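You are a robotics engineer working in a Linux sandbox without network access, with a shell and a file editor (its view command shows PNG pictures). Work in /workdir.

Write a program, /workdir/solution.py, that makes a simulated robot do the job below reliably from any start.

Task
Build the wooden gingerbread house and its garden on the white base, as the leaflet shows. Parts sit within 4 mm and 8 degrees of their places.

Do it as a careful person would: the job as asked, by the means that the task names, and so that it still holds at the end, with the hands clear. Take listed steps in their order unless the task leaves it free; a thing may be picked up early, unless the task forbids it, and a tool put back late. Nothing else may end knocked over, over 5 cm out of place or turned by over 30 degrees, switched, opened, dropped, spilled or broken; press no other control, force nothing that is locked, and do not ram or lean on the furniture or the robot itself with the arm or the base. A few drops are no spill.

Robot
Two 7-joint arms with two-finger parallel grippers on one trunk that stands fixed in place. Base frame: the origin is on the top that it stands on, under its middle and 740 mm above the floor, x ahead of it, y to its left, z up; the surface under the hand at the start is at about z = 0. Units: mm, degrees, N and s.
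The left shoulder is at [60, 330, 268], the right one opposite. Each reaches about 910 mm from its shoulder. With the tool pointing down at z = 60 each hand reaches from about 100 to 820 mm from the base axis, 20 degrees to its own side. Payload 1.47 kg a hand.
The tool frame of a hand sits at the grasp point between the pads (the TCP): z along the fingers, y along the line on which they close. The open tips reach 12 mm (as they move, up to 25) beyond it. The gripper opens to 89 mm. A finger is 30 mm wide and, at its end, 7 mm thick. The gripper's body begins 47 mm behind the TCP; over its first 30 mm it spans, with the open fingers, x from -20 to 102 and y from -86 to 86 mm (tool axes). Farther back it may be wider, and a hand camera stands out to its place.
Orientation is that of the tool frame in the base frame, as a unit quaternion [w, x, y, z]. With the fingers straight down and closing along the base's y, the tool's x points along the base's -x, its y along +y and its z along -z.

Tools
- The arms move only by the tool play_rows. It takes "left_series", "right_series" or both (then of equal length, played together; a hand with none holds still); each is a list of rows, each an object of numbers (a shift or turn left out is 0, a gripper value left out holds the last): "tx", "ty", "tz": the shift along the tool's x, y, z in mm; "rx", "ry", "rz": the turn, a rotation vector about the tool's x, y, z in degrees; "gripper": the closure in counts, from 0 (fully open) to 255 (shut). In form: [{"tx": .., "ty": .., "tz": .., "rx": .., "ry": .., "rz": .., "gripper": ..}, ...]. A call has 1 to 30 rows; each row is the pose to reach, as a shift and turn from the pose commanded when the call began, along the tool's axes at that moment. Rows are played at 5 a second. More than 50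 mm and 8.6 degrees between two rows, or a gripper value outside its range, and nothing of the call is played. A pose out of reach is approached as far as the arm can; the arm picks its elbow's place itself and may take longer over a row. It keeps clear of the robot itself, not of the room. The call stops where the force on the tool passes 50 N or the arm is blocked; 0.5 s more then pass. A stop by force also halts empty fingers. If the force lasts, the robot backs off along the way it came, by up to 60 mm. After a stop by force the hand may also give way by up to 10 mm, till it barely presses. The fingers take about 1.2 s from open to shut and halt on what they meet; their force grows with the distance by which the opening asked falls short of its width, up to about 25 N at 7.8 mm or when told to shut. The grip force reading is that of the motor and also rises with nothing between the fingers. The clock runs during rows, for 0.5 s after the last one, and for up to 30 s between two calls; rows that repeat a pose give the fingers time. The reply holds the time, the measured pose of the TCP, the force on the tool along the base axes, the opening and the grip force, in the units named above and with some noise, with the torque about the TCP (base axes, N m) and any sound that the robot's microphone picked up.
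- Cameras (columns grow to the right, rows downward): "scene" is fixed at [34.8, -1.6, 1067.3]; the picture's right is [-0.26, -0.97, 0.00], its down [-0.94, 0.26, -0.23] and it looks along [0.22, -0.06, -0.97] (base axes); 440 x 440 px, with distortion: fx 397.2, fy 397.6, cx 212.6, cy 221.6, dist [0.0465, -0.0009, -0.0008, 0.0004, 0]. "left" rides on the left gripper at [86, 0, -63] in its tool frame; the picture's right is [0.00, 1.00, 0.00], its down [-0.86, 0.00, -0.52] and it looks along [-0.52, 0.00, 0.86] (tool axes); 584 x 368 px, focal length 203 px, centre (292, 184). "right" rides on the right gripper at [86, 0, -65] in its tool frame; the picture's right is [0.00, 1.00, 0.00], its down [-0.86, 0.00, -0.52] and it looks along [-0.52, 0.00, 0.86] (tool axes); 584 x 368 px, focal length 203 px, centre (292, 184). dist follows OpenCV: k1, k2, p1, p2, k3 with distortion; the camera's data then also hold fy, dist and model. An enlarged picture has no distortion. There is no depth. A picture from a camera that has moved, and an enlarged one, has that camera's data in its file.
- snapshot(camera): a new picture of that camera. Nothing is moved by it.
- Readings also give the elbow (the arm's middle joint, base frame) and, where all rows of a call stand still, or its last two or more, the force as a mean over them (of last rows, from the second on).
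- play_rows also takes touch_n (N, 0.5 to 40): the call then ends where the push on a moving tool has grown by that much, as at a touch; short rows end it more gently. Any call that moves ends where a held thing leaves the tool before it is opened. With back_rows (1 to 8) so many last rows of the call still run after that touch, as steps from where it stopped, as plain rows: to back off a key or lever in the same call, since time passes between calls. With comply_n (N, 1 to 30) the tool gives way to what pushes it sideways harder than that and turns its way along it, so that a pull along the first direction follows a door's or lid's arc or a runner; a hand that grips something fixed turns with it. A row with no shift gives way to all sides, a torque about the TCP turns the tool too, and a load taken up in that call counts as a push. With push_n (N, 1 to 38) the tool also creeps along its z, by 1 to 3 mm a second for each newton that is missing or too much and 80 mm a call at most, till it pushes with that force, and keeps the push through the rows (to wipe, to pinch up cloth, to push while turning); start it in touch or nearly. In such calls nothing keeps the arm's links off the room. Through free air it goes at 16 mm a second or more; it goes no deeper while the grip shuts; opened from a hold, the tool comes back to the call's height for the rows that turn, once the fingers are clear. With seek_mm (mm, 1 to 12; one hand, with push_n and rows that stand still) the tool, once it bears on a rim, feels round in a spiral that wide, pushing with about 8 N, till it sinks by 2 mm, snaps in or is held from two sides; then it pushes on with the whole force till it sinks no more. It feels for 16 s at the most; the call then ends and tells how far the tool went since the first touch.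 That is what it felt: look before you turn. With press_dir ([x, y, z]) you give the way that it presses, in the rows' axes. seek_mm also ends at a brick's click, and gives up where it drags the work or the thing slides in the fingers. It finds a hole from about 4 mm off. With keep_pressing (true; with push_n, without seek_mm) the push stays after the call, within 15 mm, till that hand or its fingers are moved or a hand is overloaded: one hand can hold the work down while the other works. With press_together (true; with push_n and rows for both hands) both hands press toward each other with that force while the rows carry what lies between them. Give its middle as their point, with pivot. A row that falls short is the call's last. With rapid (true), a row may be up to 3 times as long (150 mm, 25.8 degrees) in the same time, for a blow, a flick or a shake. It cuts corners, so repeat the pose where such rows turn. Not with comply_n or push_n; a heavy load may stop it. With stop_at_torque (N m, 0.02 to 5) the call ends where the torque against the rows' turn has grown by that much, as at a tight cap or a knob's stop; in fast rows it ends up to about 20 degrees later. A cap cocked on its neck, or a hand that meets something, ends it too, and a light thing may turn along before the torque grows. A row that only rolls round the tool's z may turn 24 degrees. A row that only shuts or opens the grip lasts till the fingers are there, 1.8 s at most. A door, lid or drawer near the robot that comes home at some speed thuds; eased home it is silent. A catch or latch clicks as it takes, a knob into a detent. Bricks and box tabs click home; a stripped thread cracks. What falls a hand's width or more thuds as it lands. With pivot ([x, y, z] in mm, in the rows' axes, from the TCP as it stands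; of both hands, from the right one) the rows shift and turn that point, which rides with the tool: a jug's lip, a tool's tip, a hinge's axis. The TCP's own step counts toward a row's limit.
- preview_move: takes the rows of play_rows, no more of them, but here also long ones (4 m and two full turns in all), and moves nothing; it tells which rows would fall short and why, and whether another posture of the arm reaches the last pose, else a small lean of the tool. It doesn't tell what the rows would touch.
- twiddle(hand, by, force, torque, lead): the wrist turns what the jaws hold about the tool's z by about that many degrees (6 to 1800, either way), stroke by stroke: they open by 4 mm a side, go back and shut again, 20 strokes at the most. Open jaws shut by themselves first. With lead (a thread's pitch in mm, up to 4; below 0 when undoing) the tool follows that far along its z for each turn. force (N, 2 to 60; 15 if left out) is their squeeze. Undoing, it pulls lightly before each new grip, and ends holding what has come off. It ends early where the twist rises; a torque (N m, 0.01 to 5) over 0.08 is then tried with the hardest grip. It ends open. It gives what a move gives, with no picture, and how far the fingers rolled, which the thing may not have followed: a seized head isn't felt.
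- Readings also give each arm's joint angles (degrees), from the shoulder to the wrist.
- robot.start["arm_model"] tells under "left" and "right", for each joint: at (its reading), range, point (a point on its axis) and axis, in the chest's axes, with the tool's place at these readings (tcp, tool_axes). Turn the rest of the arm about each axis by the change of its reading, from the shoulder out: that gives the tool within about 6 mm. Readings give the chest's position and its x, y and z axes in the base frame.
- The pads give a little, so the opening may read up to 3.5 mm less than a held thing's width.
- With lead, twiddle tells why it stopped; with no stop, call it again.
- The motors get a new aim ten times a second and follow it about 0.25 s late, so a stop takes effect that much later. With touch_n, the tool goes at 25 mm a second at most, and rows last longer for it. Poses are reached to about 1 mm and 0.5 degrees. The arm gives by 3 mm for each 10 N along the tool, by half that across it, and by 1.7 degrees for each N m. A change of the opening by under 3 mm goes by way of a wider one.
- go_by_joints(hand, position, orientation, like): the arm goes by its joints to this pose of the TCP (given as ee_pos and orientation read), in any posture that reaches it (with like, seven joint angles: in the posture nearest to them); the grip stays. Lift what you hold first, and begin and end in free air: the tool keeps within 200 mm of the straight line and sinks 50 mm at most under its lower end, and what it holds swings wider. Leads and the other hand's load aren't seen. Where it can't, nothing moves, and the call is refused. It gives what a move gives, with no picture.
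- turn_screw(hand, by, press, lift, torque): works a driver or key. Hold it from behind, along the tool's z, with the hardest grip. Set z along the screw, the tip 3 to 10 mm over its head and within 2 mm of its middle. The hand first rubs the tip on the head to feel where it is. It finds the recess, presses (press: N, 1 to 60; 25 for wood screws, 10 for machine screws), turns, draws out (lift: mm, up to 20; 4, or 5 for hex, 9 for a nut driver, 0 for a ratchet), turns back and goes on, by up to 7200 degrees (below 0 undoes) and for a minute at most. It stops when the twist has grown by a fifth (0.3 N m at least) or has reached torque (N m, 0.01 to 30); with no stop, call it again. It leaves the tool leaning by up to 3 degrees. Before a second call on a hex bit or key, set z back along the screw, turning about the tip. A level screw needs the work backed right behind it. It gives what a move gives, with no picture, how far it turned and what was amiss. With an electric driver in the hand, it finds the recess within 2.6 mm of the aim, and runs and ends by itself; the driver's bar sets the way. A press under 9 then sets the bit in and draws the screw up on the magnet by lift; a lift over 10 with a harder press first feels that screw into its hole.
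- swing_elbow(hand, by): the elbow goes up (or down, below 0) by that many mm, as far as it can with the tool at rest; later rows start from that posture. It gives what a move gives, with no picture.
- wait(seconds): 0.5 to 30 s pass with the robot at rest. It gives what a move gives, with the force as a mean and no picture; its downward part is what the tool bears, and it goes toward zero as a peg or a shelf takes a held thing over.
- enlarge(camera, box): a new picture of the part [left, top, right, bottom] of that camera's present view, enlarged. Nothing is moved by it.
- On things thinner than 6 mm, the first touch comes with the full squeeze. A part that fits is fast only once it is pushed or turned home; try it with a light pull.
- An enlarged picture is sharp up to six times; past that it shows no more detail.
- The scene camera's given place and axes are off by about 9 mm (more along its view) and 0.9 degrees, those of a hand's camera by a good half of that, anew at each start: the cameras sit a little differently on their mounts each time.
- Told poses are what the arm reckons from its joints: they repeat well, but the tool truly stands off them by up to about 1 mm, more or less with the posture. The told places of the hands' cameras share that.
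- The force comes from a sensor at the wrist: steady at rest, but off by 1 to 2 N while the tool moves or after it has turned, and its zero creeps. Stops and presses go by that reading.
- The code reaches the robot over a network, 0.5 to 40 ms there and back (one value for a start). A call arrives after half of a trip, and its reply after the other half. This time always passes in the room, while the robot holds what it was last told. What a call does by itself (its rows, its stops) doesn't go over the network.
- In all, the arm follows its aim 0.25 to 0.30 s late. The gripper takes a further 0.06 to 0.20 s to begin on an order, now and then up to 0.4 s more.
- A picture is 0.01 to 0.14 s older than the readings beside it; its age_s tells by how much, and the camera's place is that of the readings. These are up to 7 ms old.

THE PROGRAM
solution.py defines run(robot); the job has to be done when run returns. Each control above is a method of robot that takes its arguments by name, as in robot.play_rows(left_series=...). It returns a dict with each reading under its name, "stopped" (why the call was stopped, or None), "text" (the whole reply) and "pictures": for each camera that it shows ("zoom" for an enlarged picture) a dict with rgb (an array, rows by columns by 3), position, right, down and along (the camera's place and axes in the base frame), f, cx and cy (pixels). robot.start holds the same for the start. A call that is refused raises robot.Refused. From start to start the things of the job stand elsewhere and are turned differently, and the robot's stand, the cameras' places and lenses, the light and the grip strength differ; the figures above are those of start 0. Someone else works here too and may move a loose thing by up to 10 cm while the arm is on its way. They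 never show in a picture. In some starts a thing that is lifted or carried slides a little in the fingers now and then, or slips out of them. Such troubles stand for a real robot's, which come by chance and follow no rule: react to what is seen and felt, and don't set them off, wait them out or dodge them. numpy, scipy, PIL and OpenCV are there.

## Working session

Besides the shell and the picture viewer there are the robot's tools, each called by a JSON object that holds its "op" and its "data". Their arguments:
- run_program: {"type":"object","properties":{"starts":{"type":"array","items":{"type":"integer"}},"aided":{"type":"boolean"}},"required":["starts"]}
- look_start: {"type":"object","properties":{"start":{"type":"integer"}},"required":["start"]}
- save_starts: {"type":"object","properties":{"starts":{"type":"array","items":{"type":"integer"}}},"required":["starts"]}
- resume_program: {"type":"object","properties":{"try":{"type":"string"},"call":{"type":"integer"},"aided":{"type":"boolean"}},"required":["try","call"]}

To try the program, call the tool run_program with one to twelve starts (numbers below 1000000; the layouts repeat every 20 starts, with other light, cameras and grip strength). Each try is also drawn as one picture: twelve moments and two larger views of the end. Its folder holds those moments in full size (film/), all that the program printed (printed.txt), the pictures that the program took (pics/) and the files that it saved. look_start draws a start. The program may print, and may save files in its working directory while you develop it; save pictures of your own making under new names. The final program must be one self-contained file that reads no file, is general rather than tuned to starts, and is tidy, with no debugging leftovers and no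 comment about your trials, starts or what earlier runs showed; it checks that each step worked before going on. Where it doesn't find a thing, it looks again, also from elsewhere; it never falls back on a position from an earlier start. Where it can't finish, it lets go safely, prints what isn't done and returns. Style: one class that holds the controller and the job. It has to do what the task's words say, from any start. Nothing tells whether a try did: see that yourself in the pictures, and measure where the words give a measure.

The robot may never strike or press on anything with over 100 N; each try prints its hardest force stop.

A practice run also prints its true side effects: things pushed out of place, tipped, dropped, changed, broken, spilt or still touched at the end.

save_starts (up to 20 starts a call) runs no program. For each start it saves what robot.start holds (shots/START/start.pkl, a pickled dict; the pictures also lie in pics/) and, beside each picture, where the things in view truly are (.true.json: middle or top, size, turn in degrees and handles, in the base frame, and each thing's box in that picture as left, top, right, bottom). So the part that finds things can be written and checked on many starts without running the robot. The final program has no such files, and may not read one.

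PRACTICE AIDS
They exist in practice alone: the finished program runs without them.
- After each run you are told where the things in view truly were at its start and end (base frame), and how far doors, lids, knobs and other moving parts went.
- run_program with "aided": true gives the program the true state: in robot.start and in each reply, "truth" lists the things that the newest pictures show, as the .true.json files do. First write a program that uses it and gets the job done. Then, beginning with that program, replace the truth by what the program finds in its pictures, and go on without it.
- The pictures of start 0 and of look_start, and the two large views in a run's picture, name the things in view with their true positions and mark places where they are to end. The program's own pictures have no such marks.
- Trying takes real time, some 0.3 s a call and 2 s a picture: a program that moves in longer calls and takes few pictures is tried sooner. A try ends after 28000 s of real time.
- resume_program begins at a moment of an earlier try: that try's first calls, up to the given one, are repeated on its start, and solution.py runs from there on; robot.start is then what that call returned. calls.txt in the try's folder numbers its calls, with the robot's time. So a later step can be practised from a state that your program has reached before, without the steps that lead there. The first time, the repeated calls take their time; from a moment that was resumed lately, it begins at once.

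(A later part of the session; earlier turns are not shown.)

View /workdir/v/a.png

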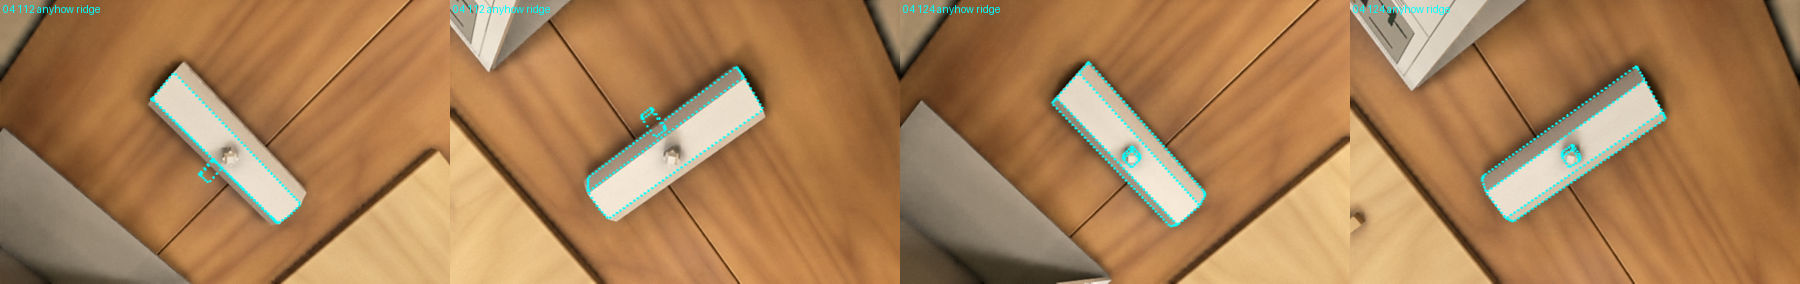

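```bash
cd /workdir && wc -l src/* && ls tools
```

```text
    84 src/10_head.py
   240 src/20_shapes.py
   352 src/30_vision.py
   121 src/40_arm.py
    82 src/45_holds.py
   265 src/50_control.py
   211 src/60_find.py
   132 src/70_plan.py
   321 src/80_job.py
     2 src/90_run.py
  1810 total
brief.sh
build.sh
collect.py
dev.py
drops.py
ed.py
faceon.py
falls_sum.py
hooks.py
lg.sh
loadgaps.py
mini.py
mkfalls.py
mkstuck.py
mont.py
par.sh
rect.py
refine.py
show.py
show_fall.py
slides.py
t_base.py
t_drop.py
t_drop2.py
t_fall.py
t_find.py
t_plan.py
t_plan2.py
t_refind.py
t_refit.py
tile.py
trail.py
why.py
```

```bash
cd /workdir && cat src/70_plan*
```

```text
    # ------------------------------------------------------------ planning

    def station(self, hand, hold, site):
        """The best way to reach a hold on a part at a site, in any of its poses that look the same; or None."""
        options = []
        for index, twin in enumerate(SYMMETRIES[site.kind]):
            tool, key = site.pose @ twin @ hold.pose, (hand, index, hold.direction)
            if tool[2, 2] > -.35 or site.costs.get(key) == np.inf or gripper_gap(tool, hold.width, site.near) < 1.2:
                continue
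            gaps = {opening: min(gripper_gap(tool @ shift(z=-back), opening, site.near) for back in (0, 35))
                    for opening in ([min(hold.width + 7, hold.openings[0])] if site.placing else hold.openings)}
            opening = max(gaps, key=lambda each: round(min(gaps[each], 4)) if gaps[each] > 1.2 else 0)
            if gaps[opening] < 1.2:
                continue
            if site.placing:
                hover = site.pose @ shift(z=WAYS[site.kind] + HOVER) @ twin @ hold.pose
                poses = [shift(z=30) @ hover @ shift(z=-30), tool, tool @ shift(z=-55)]
            else:
                poses = [tool @ shift(z=-STAND_OFF), tool, shift(z=LIFT) @ tool]
            if site.costs.get(key, np.inf) > 200:  # holds in one direction are about as easy to reach, unless they are hard to
                site.costs[key] = self.choose_posture(hand, poses, site.tree)[0] + 60 * sum(
                    hand == each and angle_between(tool, pose) < 20 for each, pose in site.tried)
            cost = (site.costs[key] / 3 + 10 * max(5 - gaps[opening], 0) + max(hold.width + 20 - opening, 0)
                    + 60 * (1 + tool[2, 2]) + hold.cost / 2)
            options.append(SimpleNamespace(cost=cost, hand=hand, hold=hold, pose=site.pose @ twin, poses=poses, opening=opening))
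        return min((option for option in options if option.cost < np.inf), key=cost_of, default=None)

    def site(self, part, pose, placing):
        tree = self.obstacles(part)
        if part.kind == "candy post":
            pose = pose @ turn("z", np.degrees(np.arctan2(pose[2, 1], pose[2, 0])))
        return SimpleNamespace(kind=part.kind, pose=pose, placing=placing, tried=part.tried, tree=tree, costs={},
                               near=tree.data[length(tree.data - pose[:3, 3]) < 260])

    def stations(self, site, firm, cant=0):
        """The ways to pick or place a part at a site: all with firm holds, or the best for each direction of the tool."""
        found = []
        for options, hand in itertools.product(holds_of(site.kind, firm, cant), HANDS):
            found += itertools.islice(filter(None, (self.station(hand, hold, site) for hold in options)), None if firm else 1)
        return found

    def meeting(self, site, giver, given, taken):
        """Where a part can go from one hand's hold to a hold of the other hand; or None."""
        twin = next((twin for twin in SYMMETRIES[site.kind] if leave_room(given, taken, twin)), None)
        if twin is None:
            return None
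        taker, one, other = OTHER[giver], given.pose, twin @ taken.pose
        across = unit(one[:3, 2] - other[:3, 2]) * MIRROR[giver][1]
        ahead = unit(np.cross(one[:3, 2] + other[:3, 2] - .01 * one[:3, 0], across))
        level = np.eye(4)
        level[:3, :3] = ahead, across, np.cross(ahead, across)
        for z, pitch, y, x in itertools.product((150, 220, 300), (0, -30, 30, -60), (0, -120, 120), (380, 270)):
            pose = shift(x, y, z) @ turn("y", pitch) @ level @ shift(*-MIDDLES[site.kind])
            if site.tree.query(carry(pose, HULLS[site.kind]))[0].min() < 70:
                continue
            giver_poses, poses = [pose @ one, pose @ one @ shift(z=-110)], [pose @ other @ shift(z=-130), pose @ other]
            (giver_cost, giving), (cost, taking) = (self.choose_posture(*each, site.tree)
                                                    for each in ((giver, giver_poses), (taker, poses)))
            if (max(giver_cost, cost) < 200 and self.is_clear(giver, giving, site.tree) and self.is_clear(taker, taking, site.tree)
                    and gap_between(arm_at(giver, giving)[1], RADII, arm_at(taker, taking)[1], RADII)[0] > 20):
                return SimpleNamespace(hand=taker, hold=taken, pose=pose @ twin, poses=poses, opening=taken.openings[-1],
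                                       giver_poses=giver_poses)
        return None

    def plan(self, part, goal):
        """The easiest way to take a part to a goal, or None. Holds that failed on it come last.

        The stations are the pick, any meetings of the hands, and the placing.
        """
        self.right_limit = min(self.right_limit, part.pose[1, 3] - 70)
        source = self.site(part, unsunk(part, self.obstacles(part).data), placing=False)
        target, direct = self.site(part, goal, placing=True), None
        for options, hand in itertools.product(holds_of(part.kind, True), HANDS):
            for hold in options:
                place = not (direct and hold.cost > direct.cost - 40) and self.station(hand, hold, target)
                pick = place and self.station(hand, hold, source)
                if pick and not (direct and direct.cost < pick.cost + place.cost):
                    direct = SimpleNamespace(cost=pick.cost + place.cost, part=part, stations=[pick, place])
        if direct and direct.cost < 400:
            return direct
        places = sorted(self.stations(target, firm=True), key=cost_of)
        for cant in (0, 10, -10, 20, -20) if places else ():
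            picks = sorted(self.stations(source, False, cant) + ([] if cant else self.stations(source, firm=True)), key=cost_of)
            stations = self.relay(picks, places, target)
            if stations:
                return SimpleNamespace(cost=400 * (len(stations) - 2) + stations[0].cost, part=part, stations=stations)
        return direct

    def relay(self, picks, places, site):
        """One of these picks and one of these placings, with one or two meetings of the hands between them; or None."""
        for pick, place in sorted(itertools.product(picks, places), key=lambda pair: pair[0].cost + pair[1].cost):
            meeting = pick.hand != place.hand and self.meeting(site, pick.hand, pick.hold, place.hold)
            if meeting:
                return [pick, meeting, place]
        for pick, (between, *_) in itertools.product(picks[:8], holds_of(site.kind, False)):
            there = self.meeting(site, pick.hand, pick.hold, between)
            for place in [place for place in places if there and place.hand == pick.hand][:10]:
                back = self.meeting(site, there.hand, between, place.hold)
                if back:
                    return [pick, there, back, place]
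        return None

    def ways_out(self, part):
        """Strokes that would drag a part toward open ground, the best first: a spot on the part, and a shift."""
        tree, middle = self.obstacles(part), middle_of(part)
        shape = moved(SHAPES[part.kind], unsunk(part, tree.data))
        top, above, ways = shape["skin"][shape["outward"][:, 2] > .3], middle + np.outer((10, 25, 60), (0, 0, 1)), []
        for yaw in range(0, 360, 20):
            ways += itertools.takewhile(lambda way: tree.query(shape["edge"] + way + (0, 0, 4))[0].min() > 1.5,
                                        [turn("z", yaw)[:3, 0] * distance for distance in range(10, 71, 5)])
        ways = [way for way in ways if length(way) > 22 and length((middle + way - (340, 0, 0)) / (230, 600, np.inf)) < 1]
        ways.sort(key=lambda way: self.random.normal(0, .2) - np.log(tree.query(above + way)[0].clip(1, 80)).sum())
        return [(top[length(top - top.mean(0)).argmin()], way) for way in ways[:12]]

    def ways_back(self):
        """Strokes that would pull a base that was moved toward where it first stood."""
        way = self.base.last_place - middle_of(self.base)
        way = unit(way) * min(length(way), 40)
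        spots = carry(self.base.pose, [(x, y, 22) for x in (-110, -55, 0, 55, 110) for y in (-85, -30, 20, 85)])
        return [(spot, way) for spot in sorted(spots, key=lambda spot: -unit(spot - middle_of(self.base)) @ way)[:4] if length(way) > 10]

    def fingerings(self, thing, strokes):
        """Ways to make these strokes on a thing with shut fingers: a hand, its pose on the thing, and the shift."""
        site = self.site(thing, thing.pose, placing=False)
        turnings = [turn("z", side) @ turn("y", lean) @ turn("z", yaw) @ DOWN
                    for lean in (0, 20, 35) for side in range(0, 360 if lean else 1, 45) for yaw in range(0, 360, 30)]
        for (spot, way), turning in itertools.product(strokes, turnings):
            tool = shift(*spot) @ turning @ shift(z=-tip_reach(0))
            poses = [tool @ shift(z=-STAND_OFF), tool, shift(*way / 2) @ tool, shift(*way) @ tool]
            if all(gripper_gap(pose, 0, site.near) > 3 for pose in poses):
                yield from ((hand, tool, way) for hand in handiest(*spot[:2]) if self.choose_posture(hand, poses, site.tree)[0] < 700)
```

```bash
cd /workdir && cat src/80_job* src/90_run*
```

```text
    # ------------------------------------------------------------ measuring

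    def refit(self, thing, views, spread, starts=24, pose=None, about=None):
        """Fits a thing anew in these views, from its known pose or a given one."""
        pose = thing.pose if pose is None else pose
        about = pose @ shift(*MIDDLES[thing.kind]) if about is None else about
        fit = fit_shape(SHAPES[thing.kind], pose, views, self.scenery(thing), spread, about, starts)
        SHOW("held" if any(thing is each for each in self.held.values()) else "look", views, thing.kind, fit, (), pose, about)  #dev
        fit.kind = thing.kind
        return fit

    def put(self, part, pose):
        """Takes note of a part's pose, also within the hand that holds it."""
        part.pose = pose
        for hand in HANDS:
            if self.held[hand] is part:
                part.in_hand = inverse(self.tool[hand]) @ pose

    def measure_hold(self, hand, views=()):
        """Measures how the held part sits in the fingers. The more it seems to have moved, the better that has to fit."""
        part = self.held[hand]
        views, tool = [self.close_view(hand, part, 1.4), *views], self.tool[hand]
        falling, gripped = tool @ shift(z=12) @ turn("y", np.degrees(np.arctan2(-tool[2, 0], -tool[2, 2]))), tool @ part.as_gripped
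        fits = [self.refit(part, views, spread, starts, pose, falling) for pose, spread, starts in (
            (gripped, (.5, .5, .4, .4, .6, .4), 24), (gripped, (3, 1, 5, .5, 1, .5), 100), (gripped, (4, .7, 5, .5, 12, .5), 300),
            (shift(*3 * falling[:3, 2]) @ part.pose, (.7, .5, 6, .4, 1.5, .4), 100))]
        best = max(fits, key=lambda fit: fit.score - np.minimum(misfit(part.kind, fit.pose, gripped) * (.015, .035), (.06, .28)).sum())
        if best.score < .2 and best.points > 60:
            raise RuntimeError(f"the {part.kind} has shifted too far in the fingers")
        if best.score > .35:
            self.put(part, best.pose)
        LOG("hold", steps(part.in_hand @ inverse(part.as_gripped)))  #dev
        return views

    def built(self):
        return [self.base] + [thing for thing in self.things if thing.goal is not None]

    def find_site(self, anchors, views):
        """Measures where the base and what is built on it stand, by these of their things."""
        shape = joined(*[moved(SHAPES[thing.kind], inverse(self.base.pose) @ thing.pose) for thing in anchors])
        about = shift(*np.mean([thing.pose[:3, 3] for thing in anchors], 0) - self.base.pose[:3, 3]) @ self.base.pose
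        fit = fit_shape(shape, self.base.pose, views, self.scenery(*anchors), (2.5, 2.5, 1.5, .3, .3, .8), about)
        SHOW("site", views, shape, fit, self.scenery(*anchors), self.base.pose, about)  #dev
        if fit.score < .4:
            self.base_lost = True
            raise RuntimeError("the base isn't where it was")
        change = fit.pose @ inverse(self.base.pose)
        for thing in self.built():
            thing.pose = change @ thing.pose

    def check(self, part, views):
        """Makes sure that a part sits at its goal: in these views, or if they leave doubt, from two sides, or by a search."""
        for spread, starts in (((1, 1, 4, 2, 2, 2), 40), ((4, 4, 6, 6, 6, 6), 150)):
            views = views or self.look_round(part, self.base)
            self.find_site([thing for thing in self.built() if thing is not part], views)
            fit, views = self.refit(part, views, spread, starts), None
            LOG("placed", part.kind, steps(inverse(part.pose) @ fit.pose))  #dev
            if fit.score > SURE and (misfit(part.kind, fit.pose, part.pose) < (3, 5)).all():
                return
            LOG("NOTE doubt", part.kind, fit.score, misfit(part.kind, fit.pose, part.pose))  #dev
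        pose, goal, part.pose, part.goal = part.pose, part.goal, fit.pose, None
        if fit.score < SURE:
            self.lose(part)
            self.find(part)
        if (misfit(part.kind, part.pose, pose) > TOLERANCE).any():
            raise RuntimeError(f"the {part.kind} doesn't sit right")
        part.pose, part.goal = pose, goal

    # ------------------------------------------------------------ picking

    def sight(self, part, station):
        """Brings the open hand close to its hold, and measures the part on the way, from two sides if there is room."""
        hand, tree, views = station.hand, self.obstacles(), []
        self.grip(hand, station.opening + 30)
        self.put(part, nearest_twin(part.kind, part.pose, station.pose))
        posture = self.posture_for(hand, station.poses, part)
        for rolled in sorted((posture + np.eye(7)[6] * roll for roll in (-75, 75)), key=lambda each: length(each - self.posture(hand))):
            if abs(rolled[6]) < 170 and self.way_is_free(hand, posture, rolled, tree):
                self.travel(hand, rolled)
                views.append(self.close_view(hand, part, 1.3))
                break
        self.travel(hand, posture)
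        for spread, starts in (((5, 5, 4, 3, 3, 3), 100), ((1, 1, 1, 1, 1, 1), 24)):
            views.append(self.close_view(hand, part))
            fit = self.refit(part, views, spread, starts)
            if min(fit.score, fit.latest + .1) < part.least_score:
                if not self.held[OTHER[hand]]:
                    self.lose(part)
                raise RuntimeError(f"the {part.kind} isn't where it was")
            self.put(part, fit.pose)
            self.move(hand, part.pose @ station.hold.pose @ shift(z=-38))

    def pick(self, part, station):
        """Takes a part between the fingers, from where it lies or from the other hand."""
        hand = station.hand
        self.sight(part, station)
        tool, points = part.pose @ station.hold.pose, self.obstacles(part).data
        if gripper_gap(unsunk(part, points) @ station.hold.pose, station.opening, points) < -1:
            raise RuntimeError(f"there is less room round the {part.kind} than it seemed")
        self.grip(hand, station.opening)
        if self.move(hand, tool @ shift(z=-32), tool, pace=3, touch_n=5):
            raise RuntimeError(f"the hand met something on its way to the {part.kind}")
        self.grip(hand, 0)
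        self.rest()
        LOG("grasp", steps(inverse(self.aim[hand]) @ self.tool[hand]), STATE(self, hand))  #dev
        if abs(self.opening(hand) - station.hold.width) > 3.6:
            self.grip(hand, station.opening)
            raise RuntimeError(f"the fingers didn't get hold of the {part.kind}")
        part.in_hand = part.as_gripped = inverse(self.tool[hand]) @ part.pose
        self.held = {hand: part, OTHER[hand]: None}

    def lift(self, hand, goal):
        """Lifts a part just gripped: along its own axis out of a slot or a bad seat at its goal, else straight up."""
        part = self.held[hand]
        seated = (misfit(part.kind, part.pose, goal) < (WAYS[part.kind] + 5, 15)).all()
        way = goal[:3, 2] if seated else part.pose[:3, 2] if part.pose[2, 2] > .97 else np.array([0, 0, 1])
        for distance, pace in ((16, 4), (max(LIFT, seated * WAYS[part.kind] + 20) - 16, 15)):
            if self.move(hand, shift(*way * distance) @ self.aim[hand], pace=pace):
                raise RuntimeError(f"the {part.kind} is stuck")
        self.measure_hold(hand)

    def hand_over(self, part, giving, meeting):
        self.go(giving.hand, *meeting.giver_poses)
        self.measure_hold(giving.hand)
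        self.pick(part, meeting)
        self.grip(giving.hand, giving.hold.openings[-1])
        self.move(giving.hand, self.aim[giving.hand] @ shift(z=-110), pace=12)
        self.measure_hold(meeting.hand)

    def drag(self, thing, strokes, force):
        """Drags a thing by the first of these strokes that can be made, pressing on it with shut fingers."""
        for hand, tool, way in itertools.islice(self.fingerings(thing, strokes), 1):
            self.grip(hand, 0)
            self.go(hand, tool @ shift(z=-STAND_OFF), tool, shift(*way) @ tool)
            self.move(hand, tool @ shift(z=-25), pace=10)
            self.move(hand, tool @ shift(z=5), pace=2, touch_n=2.5)
            LOG("NOTE drag", way, steps(inverse(tool) @ self.tool[hand])[:3], STATE(self, hand))  #dev
            self.move(hand, *[self.aim[hand]] * 5, shift(*way) @ self.aim[hand], pace=4, push_n=force, press_dir=(-tool[2, :3]).tolist())
            LOG("dragged", self.tool[hand][:3, 3] - tool[:3, 3], STATE(self, hand))  #dev
            self.move(hand, self.aim[hand] @ shift(z=-STAND_OFF), pace=10)

    # ------------------------------------------------------------ placing

    def lower(self, hand, goal):
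        """Lowers the held part toward its goal for as long as it sinks. Returns where it stops, seen from the goal."""
        part = self.held[hand]
        way, place = WAYS[part.kind], (inverse(goal) @ part.pose)[:3, 3]
        while True:
            heights = [place[2]]
            while heights[-1] > -8:
                heights.append(heights[-1] - (3 if 6 < heights[-1] < way - 5 else 1))
            self.play(hand, [shift(*goal[:3, 2] * (height - place[2])) @ self.aim[hand] for height in heights[1:]], touch_n=5.5)
            place = (inverse(goal) @ part.pose)[:3, 3]
            LOG("lower", steps(inverse(goal) @ part.pose), STATE(self, hand))  #dev
            if not 1.5 < place[2] < min(heights[0] - 1, way - 1):
                return place

    def looks_home(self, hand, goal):
        """Whether a part that sinks no further is home all the same, because it sits lower in the fingers than thought."""
        part = self.held[hand]
        views = [self.close_view(hand, part, 1.3)]
        home, short = (self.refit(part, views, (.4, .4, 1, .6, .6, .6), pose=pose) for pose in (goal, part.pose))
        return home.score > max(short.score - .02, .35) and misfit(part.kind, home.pose, goal)[0] < 1.5

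    def seat(self, hand, goal, stride, pecks):
        """Feels for the part's seat round about a goal. Returns whether the part is home."""
        part = self.held[hand]
        way, deepest, tried = WAYS[part.kind], np.array([0, 0, np.inf]), []
        for _ in range(pecks):
            spots = [spot for spot in deepest[:2] + stride * PECKS if all(length(spot - each) > .6 * stride for each in tried)]
            if not spots:
                break
            tried.append(spots[0])
            self.move(hand, goal @ shift(*spots[0], way + 4) @ inverse(part.in_hand), pace=4)
            place = self.lower(hand, goal)
            if abs(place[2]) < 2.2 or place[2] < min(way - 2, 14) and self.looks_home(hand, goal):
                return True
            deepest = place if place[2] < deepest[2] - .7 else deepest
            self.move(hand, shift(*goal[:3, 2] * max(way + 3 - place[2], 3)) @ self.tool[hand], pace=4)
            if place[2] > way + 2.5:
                break
        return False

    def line_up(self, hand, play):
        """Measures the held part and its site in the same pictures.

        Returns how far the seat is off its place on the base: the chimney's seat is the ridge, which can slide by `play`.
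        """
        part = self.held[hand]
        self.rest()
        foot, eye = carry(part.pose, HULLS[part.kind][HULLS[part.kind][:, 2] < 2]), (self.tool[hand] @ self.mount[hand])[:3, 3]
        close = self.picture(hand, foot[length(foot - eye).argmin()] - HOVER / 2 * part.pose[:3, 2] + 14 * CORNERS)
        views = self.measure_hold(hand, [close]) + [self.close_view(hand, self.base, 1)]
        self.find_site([self.base] if WAYS[part.kind] == 12 else self.built(), views)
        if part.kind != "chimney":
            return np.zeros(3)
        ridge = next(thing for thing in self.built() if thing.kind == "ridge")
        return middle_of(self.refit(ridge, views, (1, play, .7, .3, .3, .5), 60)) - middle_of(ridge)

    def place(self, part, station, goal):
        hand = station.hand
        self.go(hand, *station.poses)
        twin = inverse(self.base.pose) @ nearest_twin(part.kind, self.base.pose @ goal, station.pose)
        for stride, pecks, play in ((1.3, 5, 1.2), (1.3, 11, 8), (2, 11, 3), (1.6, 11, 12)):
            self.move(hand, self.base.pose @ twin @ shift(z=WAYS[part.kind] + HOVER) @ inverse(part.in_hand), pace=15)
            offset = self.line_up(hand, play)
            SAVE(self, "hover")  #dev
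            if self.seat(hand, shift(*offset) @ self.base.pose @ twin, stride, pecks):
                break
        else:
            self.move(hand, station.poses[0])
            raise RuntimeError(f"the {part.kind} doesn't go in")
        lengthwise = self.base.pose[:3, 1]
        if abs(offset @ lengthwise) > 1:  # the chimney slides the ridge to the middle of the roof
            self.move(hand, shift(*-lengthwise * (offset @ lengthwise)) @ self.aim[hand], pace=.7)
        part.pose, part.goal, self.held[hand] = self.base.pose @ twin, goal, None
        self.grip(hand, station.opening)
        self.move(hand, self.aim[hand] @ shift(z=-55), pace=10)
        self.grip(hand, 60)
        self.check(part, [self.close_view(hand, self.base, 1), self.close_view(hand, part)])

    def set_down(self, hand):
        """Puts the held part on a free spot of the table, or failing that on whatever is below it."""
        part, width = self.held[hand], self.opening(hand)
        hold = SimpleNamespace(cost=0, pose=inverse(part.in_hand), width=width, openings=[min(width + 9, 89)], direction=None)
        spots = np.mgrid[160:440:40, self.right_limit + 150:self.left_limit - 100:40, 0:1].reshape(3, -1).T
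        room = np.minimum(self.obstacles(part).query(spots + (0, 0, 10))[0], length(HULLS[part.kind] - MIDDLES[part.kind]).max() + 25)
        poses = itertools.product(spots[np.argsort(length(spots - part.pose[:3, 3]) / 50 - room)[:8]],
                                  [resting(part.kind, 0), RESTS[part.kind][-1]], range(0, 360, 45))
        stations = (self.station(hand, hold, self.site(part, shift(*spot) @ turn("z", yaw) @ rest, placing=False))
                    for spot, rest, yaw in poses)
        station = next(filter(None, stations), None)
        if station:
            self.go(hand, *station.poses[::-1])
        drop = carry(part.pose, HULLS[part.kind])[:, 2].min() + 6
        self.move(hand, shift(z=-drop) @ self.aim[hand], pace=3, touch_n=3)
        self.held[hand] = None
        self.grip(hand, hold.openings[0])
        self.move(hand, self.aim[hand] @ shift(z=-STAND_OFF), pace=10)
        self.lose(part)

    def free_hands(self):
        """Lets go of what is held, and backs the hands away from what they are near."""
        for hand in sorted(HANDS, key=lambda each: bool(self.held[each])):
            if self.held[hand]:
                self.set_down(hand)
            if not self.is_clear(hand, self.posture(hand), self.obstacles()):
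                self.move(hand, self.aim[hand] @ shift(z=-130 if self.held[OTHER[hand]] else -STAND_OFF), pace=10)
            if self.opening(hand) < 2:
                self.grip(hand, 60)

    # ------------------------------------------------------------ the job

    def steps_left(self):
        return [(kind, goal) for kind, goal in STEPS if not any(np.array_equal(thing.goal, goal) for thing in self.things)]

    def do_step(self, kind, goal):
        SAVE(self, "step")  #dev
        parts = [thing for thing in self.things if thing.kind == kind and thing.goal is None]
        for part in parts:
            if part.pose is None:
                self.find(part)
        plans = filter(None, (self.plan(part, self.base.pose @ goal) for part in parts))
        plan = min(plans, key=lambda each: (each.part.last_place is None, each.cost), default=None)  # a fallen part may lie on its twin
        if not plan and not self.stations(self.site(parts[0], self.base.pose @ goal, placing=True), firm=True):
            self.base_lost = True
            self.drag(self.base, self.ways_back(), 18)
            raise RuntimeError(f"the place of the {kind} can't be reached")
        if not plan:
            part = min(parts, key=lambda each: each.last_place is None)
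            self.drag(part, self.ways_out(part), 4)
            self.lose(part)
            raise RuntimeError(f"the {kind} can't be taken as it lies")
        part, (*takings, placing) = plan.part, plan.stations
        LOG("=====", kind, "-".join(each.hand for each in takings), plan.cost, steps(takings[0].hold.pose))  #dev
        part.tried += [(each.hand, each.poses[1]) for each in (takings[0], placing)]
        self.pick(part, takings[0])
        self.lift(takings[0].hand, self.base.pose @ goal)
        for giving, meeting in zip(takings, takings[1:]):
            self.hand_over(part, giving, meeting)
        self.place(part, placing, goal)

    def inspect(self):
        """Checks once more the parts that the later steps may have disturbed."""
        views = self.look_round(self.base)
        for kind, part in itertools.product(("figure", "candy post", "tree top", "chimney", "roof panel"), self.built()):
            if part.kind == kind:
                self.check(part, views)

    def build(self):
        """Works through the steps. After a failure it goes on from whatever state things are in, a few times for each step."""
        failures = []
        while not failures or failures.count(failures[-1]) < ATTEMPTS:
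            try:
                if self.base_lost:
                    self.find_base()
                self.free_hands()
                if not self.surveyed:
                    self.survey()
                for kind, goal in self.steps_left():
                    self.do_step(kind, goal)
                self.inspect()
                break
            except Exception as trouble:
                LOG("FAIL", trouble, "" if type(trouble) is RuntimeError else traceback.format_exc()); SAVE(self, "fail")  #dev
                print(f"Trouble: {trouble}")
                failures.append(len(self.steps_left()))
        self.retire()
        left = [kind for kind, _ in self.steps_left()]
        print("Not done: " + ", ".join(left) if left else "The house and its garden are built.")

    def retire(self):
        """Ends with both hands empty and well above the table."""
        try:
            self.free_hands()
            for hand in HANDS:
                self.look_down(hand, 340, -280 * MIRROR[hand][1], 330)
        except (RuntimeError, self.robot.Refused) as trouble:
            print(f"The hands couldn't be withdrawn: {trouble}")


def run(robot):
    GingerbreadBuilder(robot).build()
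```

```bash
cd /workdir && cat src/60_find* && cat src/10_head*
```

```text
    # ------------------------------------------------------------ finding things

    def scenery(self, *without):
        return [moved(SHAPES[thing.kind], thing.pose) for thing in self.known(*without)]

    def discover(self, kind, views):
        """Fits for the unknown things of this kind that rest in a usual way in the views, the best first."""
        shape, others = LOOKS[kind], self.scenery()
        floors = () if kind in FURNITURE else ("rack", "tray") if kind == "ridge" else ("rack", "tray", "base")
        solid_things = [thing for thing in self.known() if thing.kind not in floors]
        taken = [carry(thing.pose, CLOUDS[thing.kind]) for thing in solid_things]
        yaws = (-120, -60) if kind == "leaflet" else (0, 360)
        seeds = [(score, pose @ rest, view) for view in views if view.whole for rest in RESTS[kind]
                 for score, pose in search(view, moved(shape, rest), taken, yaws, self.right_limit - 50)]
        fits = []
        for _, pose, view in sorted(seeds, key=lambda seed: -seed[0])[:4 if kind in FURNITURE else 30]:
            about = shift(*carry(pose, shape["edge"].mean(0)))
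            if kind in FURNITURE:
                fits.append(fit_shape(shape, pose, [view], others, (6, 6, 4, .4, .4, 3), about))
            else:
                ray = unit(view.pose[:3, 3] - about[:3, 3])
                about = about @ spin(np.degrees(np.cross((0, 0, 1), ray)))
                fits.append(fit_shape(shape, shift(*4 * ray) @ pose, views, others, (3, 3, 12, 8, 8, 8), about))
        found = []
        for fit in sorted((as_finding(fit, kind) for fit in fits), key=score_of, reverse=True):
            if all(overlap(fit, each) < .3 for each in found + solid_things):
                found.append(fit)
        return found

    def fit_anyhow(self, kind, views, middle, reach, guesses=()):
        """The best fit for an unknown part that lies in any way within reach of a point, or about as guessed."""
        parts, others = [thing for thing in self.known() if thing.kind not in FURNITURE], self.scenery()

        def polished(pose):
            for spread, starts in (((4, 4, 6, 6, 6, 6), 60), ((2, 2, 2, 3, 3, 3), 24)):
                fit = fit_shape(SHAPES[kind], pose, views, others, spread, shift(*carry(pose, MIDDLES[kind])), starts)
                pose = fit.pose
            as_finding(fit, kind).score *= all(overlap(fit, thing) < .5 for thing in self.known() if thing.kind in (kind, "base", *PLATES))
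            return fit

        showing = [view for view in views if view.whole or in_sight(view, middle + CORNERS * reach, []).mean() > .4]
        poses = [*guesses, *tumble(kind, showing, [carry(part.pose, HULLS[part.kind]) for part in parts], middle, reach)]
        fits = sorted(map(polished, poses), key=score_of)[-3:]
        fits += [polished(levelled(fit.pose, PINCHES[kind][0].pose[:3, 3])) for fit in fits]
        SHOW("anyhow", views, kind, max(fits, key=score_of))  #dev
        return max(fits, key=score_of)

    def add(self, kind, pose):
        self.things.append(SimpleNamespace(kind=kind, pose=pose, last_place=None, in_hand=None, goal=None, tried=[], least_score=SURE))
        return self.things[-1]

    def look_down(self, hand, x, y, z, yaw=None):
        """Brings the hand over a place, with its camera ahead or turned by `yaw` from outward. Returns whether it got there."""
        outward = np.degrees(np.arctan2(y - SHOULDER[1] * MIRROR[hand][1], x - SHOULDER[0]))
        pose, tree = shift(x, y, z) @ turn("z", 0 if yaw is None else outward + yaw) @ DOWN, self.obstacles()
        cost, posture = self.choose_posture(hand, [pose], tree)
        if cost > 200 or not self.is_clear(hand, posture, tree):
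            return False
        self.travel(hand, posture)
        return True

    def overview(self, x, y, height=360, hands=None):
        """Views of the table from as nearly over a place as a hand gets: a whole picture and its middle in four enlarged ones."""
        for share, hand in itertools.product((0, .2, .4, .6), hands or handiest(x, y)):
            if self.look_down(hand, x + share * (360 - x), y * (1 - share / 2), height):
                return [self.picture(hand)] + [self.picture(hand, box=[left, top, left + 260, top + 164])
                                               for left in (32, 292) for top in (0, 150)]
        return []

    def close_view(self, hand, thing, margin=1.2):
        self.rest()
        return self.picture(hand, carry(thing.pose, MIDDLES[thing.kind] + (HULLS[thing.kind] - MIDDLES[thing.kind]) * margin))

    def look_round(self, thing, *others):
        """Close views of a thing with some room round it, and of others, from two sides above it."""
        (x, y, z), points = middle_of(thing), self.obstacles().data
        height = points[length(points[:, :2] - (x, y)) < 120, 2].max(initial=z + 50) + 70
        room = (carry(thing.pose, HULLS[thing.kind])[:, None] + 18 * CORNERS).reshape(-1, 3)
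        for share, hand in itertools.product((0, .3, .6), handiest(x, y)):
            views = []
            for yaw in (-50, 50, 130, -130):
                if self.look_down(hand, x + share * (360 - x), y * (1 - share / 2), height + 100 * share, yaw):
                    views += [self.close_view(hand, each, 1.1) for each in others] + [self.picture(hand, room)]
                if len(views) > len(others) + 1:
                    return views
        return []

    def calibrate(self, hand):
        """Finds how the camera sits on the hand, from views of the base, which lies flat on the table."""
        sightings, middle = [], self.base.pose[:3, 3]
        places = [middle + share * ((380, -200, 0) * MIRROR[hand] - middle) for share in (0, .2, .4)]
        for yaw in (-135, -45, 45, 135):
            if not any(self.look_down(hand, *place[:2], 240, yaw) for place in places):
                continue
            view = self.close_view(hand, self.base, 1.1)
            fit = fit_shape(SHAPES["base"], self.base.pose, [view], [], (9, 9, 6, .6, .6, 1.5), self.base.pose)
            fit = fit_shape(SHAPES["base"], fit.pose, [view], [], (2, 2, 3, .6, .6, .5), fit.pose)
            SHOW("cal", [view], "base", fit)  #dev
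            if fit.score > .5:
                weight = np.linalg.inv(np.linalg.cholesky(fit.doubt + np.diag([.1, .1, .1, .04, .04, .04]) ** 2))
                sightings.append((view.pose, inverse(view.pose) @ fit.pose, weight))

        def base_pose(guess):
            return flat(self.base.pose) @ nudge(guess[6:])

        def misses(guess):
            return np.concatenate([weight @ steps(inverse(base_pose(guess)) @ told @ nudge(guess[:6]) @ seen)
                                   for told, seen, weight in sightings] + [guess / (4, 4, 6, .4, .4, .4, 99, 99, .7, .15, .15, 99)])

        solution = least_squares(misses, np.zeros(12))
        LOG("cal", hand, len(sightings), solution.x, abs(solution.fun).max())  #dev
        if len(sightings) < 2 or abs(solution.fun).max() > 6:
            raise RuntimeError("the views of the base don't agree")
        self.mount[hand], self.base.pose = self.mount[hand] @ nudge(solution.x[:6]), base_pose(solution.x)

    def find_furniture(self, kind, views):
        """Finds one of the large things in these views, or else in new ones."""
        for views in itertools.chain([views], (self.overview(x, y) for x, y, _ in LOOKOUTS)):
            fits = self.discover(kind, views)
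            LOG(kind, [round(fit.score, 2) for fit in fits])  #dev
            if fits and fits[0].score > .2:
                return self.add(kind, flat(fits[0].pose))
        raise RuntimeError(f"the {kind} can't be found")

    def survey(self):
        """Finds what stands on the table, and calibrates both cameras on the way."""
        self.things, views = [], {}
        for hand, sides in (("right", (-110, -400)), ("left", (40, 330))):
            self.grip(hand, 89)
            views[hand] = [view for y in sides for view in self.overview(400, y, hands=[hand])]
            self.balance[hand][:] = white_balance(views[hand][0].image)
        middle = views["right"][:5] + views["left"][:5]
        self.base = self.find_furniture("base", middle)
        self.front_limit = np.clip(self.find_furniture("leaflet", middle).pose[0, 3] + 222, 700, 755)
        for hand in HANDS:
            self.calibrate(hand)
            for view in views[hand]:
                view.pose = view.tool @ self.mount[hand]
        KEEP("survey", views["right"] + views["left"])  #dev
        rack = self.find_furniture("rack", views["left"])
        self.left_limit, self.right_limit = max(self.left_limit, rack.pose[1, 3] + 250), rack.pose[1, 3] - 850
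        for kind, pose in RACK:
            self.add(kind, rack.pose @ pose)
        self.find_tray(views["right"])
        loose = views["right"] + views["left"][:5]
        for kind in ("roof panel", "ridge", "candy post", "chimney"):
            fits = [fit for fit in self.discover(kind, loose) if fit.score > .15]
            LOG(kind, [round(fit.score, 2) for fit in fits[:4]])  #dev
            for fit in (fits + [None] * 2)[:sum(each == kind for each, _ in STEPS)]:
                if fit and len(RESTS[kind]) > 1:  # a small part may lie otherwise than it first seemed
                    fit = max(fit, self.fit_anyhow(kind, loose, middle_of(fit), (20, 20, 25)), key=score_of)
                part = self.add(kind, fit and fit.pose)
                if fit and fit.score < SURE:
                    self.lose(part)
        self.surveyed, self.base.last_place = True, middle_of(self.base)
        for part in self.things:
            if part.pose is None:
                self.find(part)

    def find_tray(self, views):
        """Finds the board that the roof's parts came on. It only matters as an obstacle."""
        seeds = palest_boards(views[0], [carry(thing.pose, CLOUDS[thing.kind]) for thing in self.known()])
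        fit = max((fit_shape(SHAPES["tray"], pose, views, self.scenery(), (8, 8, 1, .2, .2, 2), pose) for pose in seeds), key=score_of)
        LOG("tray", fit.score)  #dev
        if fit.score > .2:
            self.add("tray", flat(fit.pose))

    def find_base(self):
        """Finds the base again, with all that is built on it."""
        built = [(thing, inverse(self.base.pose) @ thing.pose) for thing in self.built()]
        shape, others = joined(*[moved(SHAPES[thing.kind], pose) for thing, pose in built]), self.scenery(*self.built())
        for x, y, _ in [self.base.pose[:3, 3] + (40, 0, 0), *LOOKOUTS[:3]]:
            views = self.overview(max(x, 240), y)
            seeds = [shift(*aside) @ self.base.pose for aside in itertools.product(range(-100, 101, 25), repeat=2)]
            seeds += [pose for view in views[:1] for _, pose in search(view, LOOKS["base"], [], (0, 360), self.right_limit)]
            for spread, count in (((10, 10, 1, .2, .2, 6), 1), ((4, 4, 2, .3, .3, 2), 5)):
                fits = sorted((fit_shape(shape, flat(pose), views[:count], others, spread, pose) for pose in seeds), key=score_of)
                seeds = [fit.pose for fit in fits[-5:]]
            LOG("NOTE base", fits[-1].score)  #dev
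            if fits[-1].score > .45:
                for thing, pose in built:
                    thing.pose = flat(fits[-1].pose) @ pose
                self.base_lost = False
                return
        raise RuntimeError("the base can't be found")

    def traces_of(self, part):
        """Fits that may be a lost part: first from round the place where it was last seen, then from all over the table."""
        last = LOOKOUTS[0] if part.last_place is None else part.last_place
        for x, y, z in [last, *sorted(LOOKOUTS, key=lambda place: length(place - last))]:
            views, top = self.overview(max(x + 20, 240), y, 310), max(z, 80)
            if views:
                yield self.fit_anyhow(part.kind, views, np.array([x, y, top / 2]), (150, 150, top / 2))
                yield from self.discover(part.kind, views)[:1]

    def find(self, part):
        """Looks for a lost part, and makes sure of it from close by. A doubtful fit is taken only if no better one turns up."""
        fits = []
        for index, trace in enumerate(self.traces_of(part)):
            fresh = trace.score > .3 and all(length(middle_of(trace) - middle_of(fit)) > 15 for fit in fits)
            views = fresh and self.look_round(trace)
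            if views:
                guesses = [shift(rise / 2, 0, rise) @ trace.pose for rise in (-10, 0, 10)]
                fits.append(self.fit_anyhow(part.kind, views, middle_of(trace), (25, 25, 40), guesses))
                LOG("NOTE find", part.kind, trace.score, fits[-1].score, 0.0, middle_of(fits[-1]), fits[-1].pose[2, :3])  #dev
            best = max(fits, key=score_of, default=None)
            if best and best.score > max(.65 - .025 * index, .42):
                part.pose, part.least_score, part.tried = best.pose, min(SURE, .7 * best.score), []
                return
        raise RuntimeError(f"a {part.kind} can't be found")

"""Builds the wooden gingerbread house and its garden in the order of the leaflet.

Every part has a geometric model that is fitted to the edges in the hand cameras' pictures. A part is found, gripped,
measured again in the fingers, lined up with its place in one and the same picture, eased home by touch and checked.
"""
import functools
import heapq
import itertools
from types import SimpleNamespace

import cv2
import numpy as np
from scipy.optimize import least_squares
from scipy.spatial import ConvexHull, cKDTree
from scipy.spatial.transform import Rotation


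# ---------------------------------------------------------------- poses (4 x 4 matrices; mm and degrees)

def shift(x=0.0, y=0.0, z=0.0):
    pose = np.eye(4)
    pose[:3, 3] = x, y, z
    return pose


def spin(rotation_vector):
    pose = np.eye(4)
    pose[:3, :3] = cv2.Rodrigues(np.radians(np.asarray(rotation_vector, float)))[0]
    return pose


def turn(axis, degrees):
    return spin(np.eye(3)["xyz".index(axis)] * degrees)


def inverse(pose):
    back = np.eye(4)
    back[:3, :3] = pose[:3, :3].T
    back[:3, 3] = -pose[:3, 3] @ pose[:3, :3]
    return back


def carry(pose, points):
    return np.asarray(points, float) @ pose[:3, :3].T + pose[:3, 3]


def rotation_vector(pose):
    return Rotation.from_matrix(pose[:3, :3]).as_rotvec(degrees=True)


def angle_between(a, b):
    return float(np.degrees(np.arccos(np.clip((np.sum(a[:3, :3] * b[:3, :3]) - 1) / 2, -1, 1))))


def length(vectors):
    return np.linalg.norm(vectors, axis=-1)


def unit(vectors):
    vectors = np.asarray(vectors, float)
    return vectors / np.maximum(length(vectors), 1e-9)[..., None]


def nudge(step):
    """The pose for six numbers: a shift and a rotation vector."""
    return shift(*step[:3]) @ spin(step[3:])


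def steps(pose):
    return np.r_[pose[:3, 3], rotation_vector(pose)]


def levelled(pose, pivot):
    """The pose turned about a point of its own until the steepest of its axes is upright."""
    axis, point = pose[:3, abs(pose[2, :3]).argmax()], carry(pose, pivot)
    lean = np.cross(axis * np.sign(axis[2]), (0, 0, 1))
    return shift(*point) @ spin(unit(lean) * np.degrees(np.arcsin(length(lean)))) @ shift(*-point) @ pose


def flat(pose):
    """The pose laid flat on the table."""
    return shift(*pose[:2, 3]) @ turn("z", np.degrees(np.arctan2(pose[1, 0], pose[0, 0])))
```

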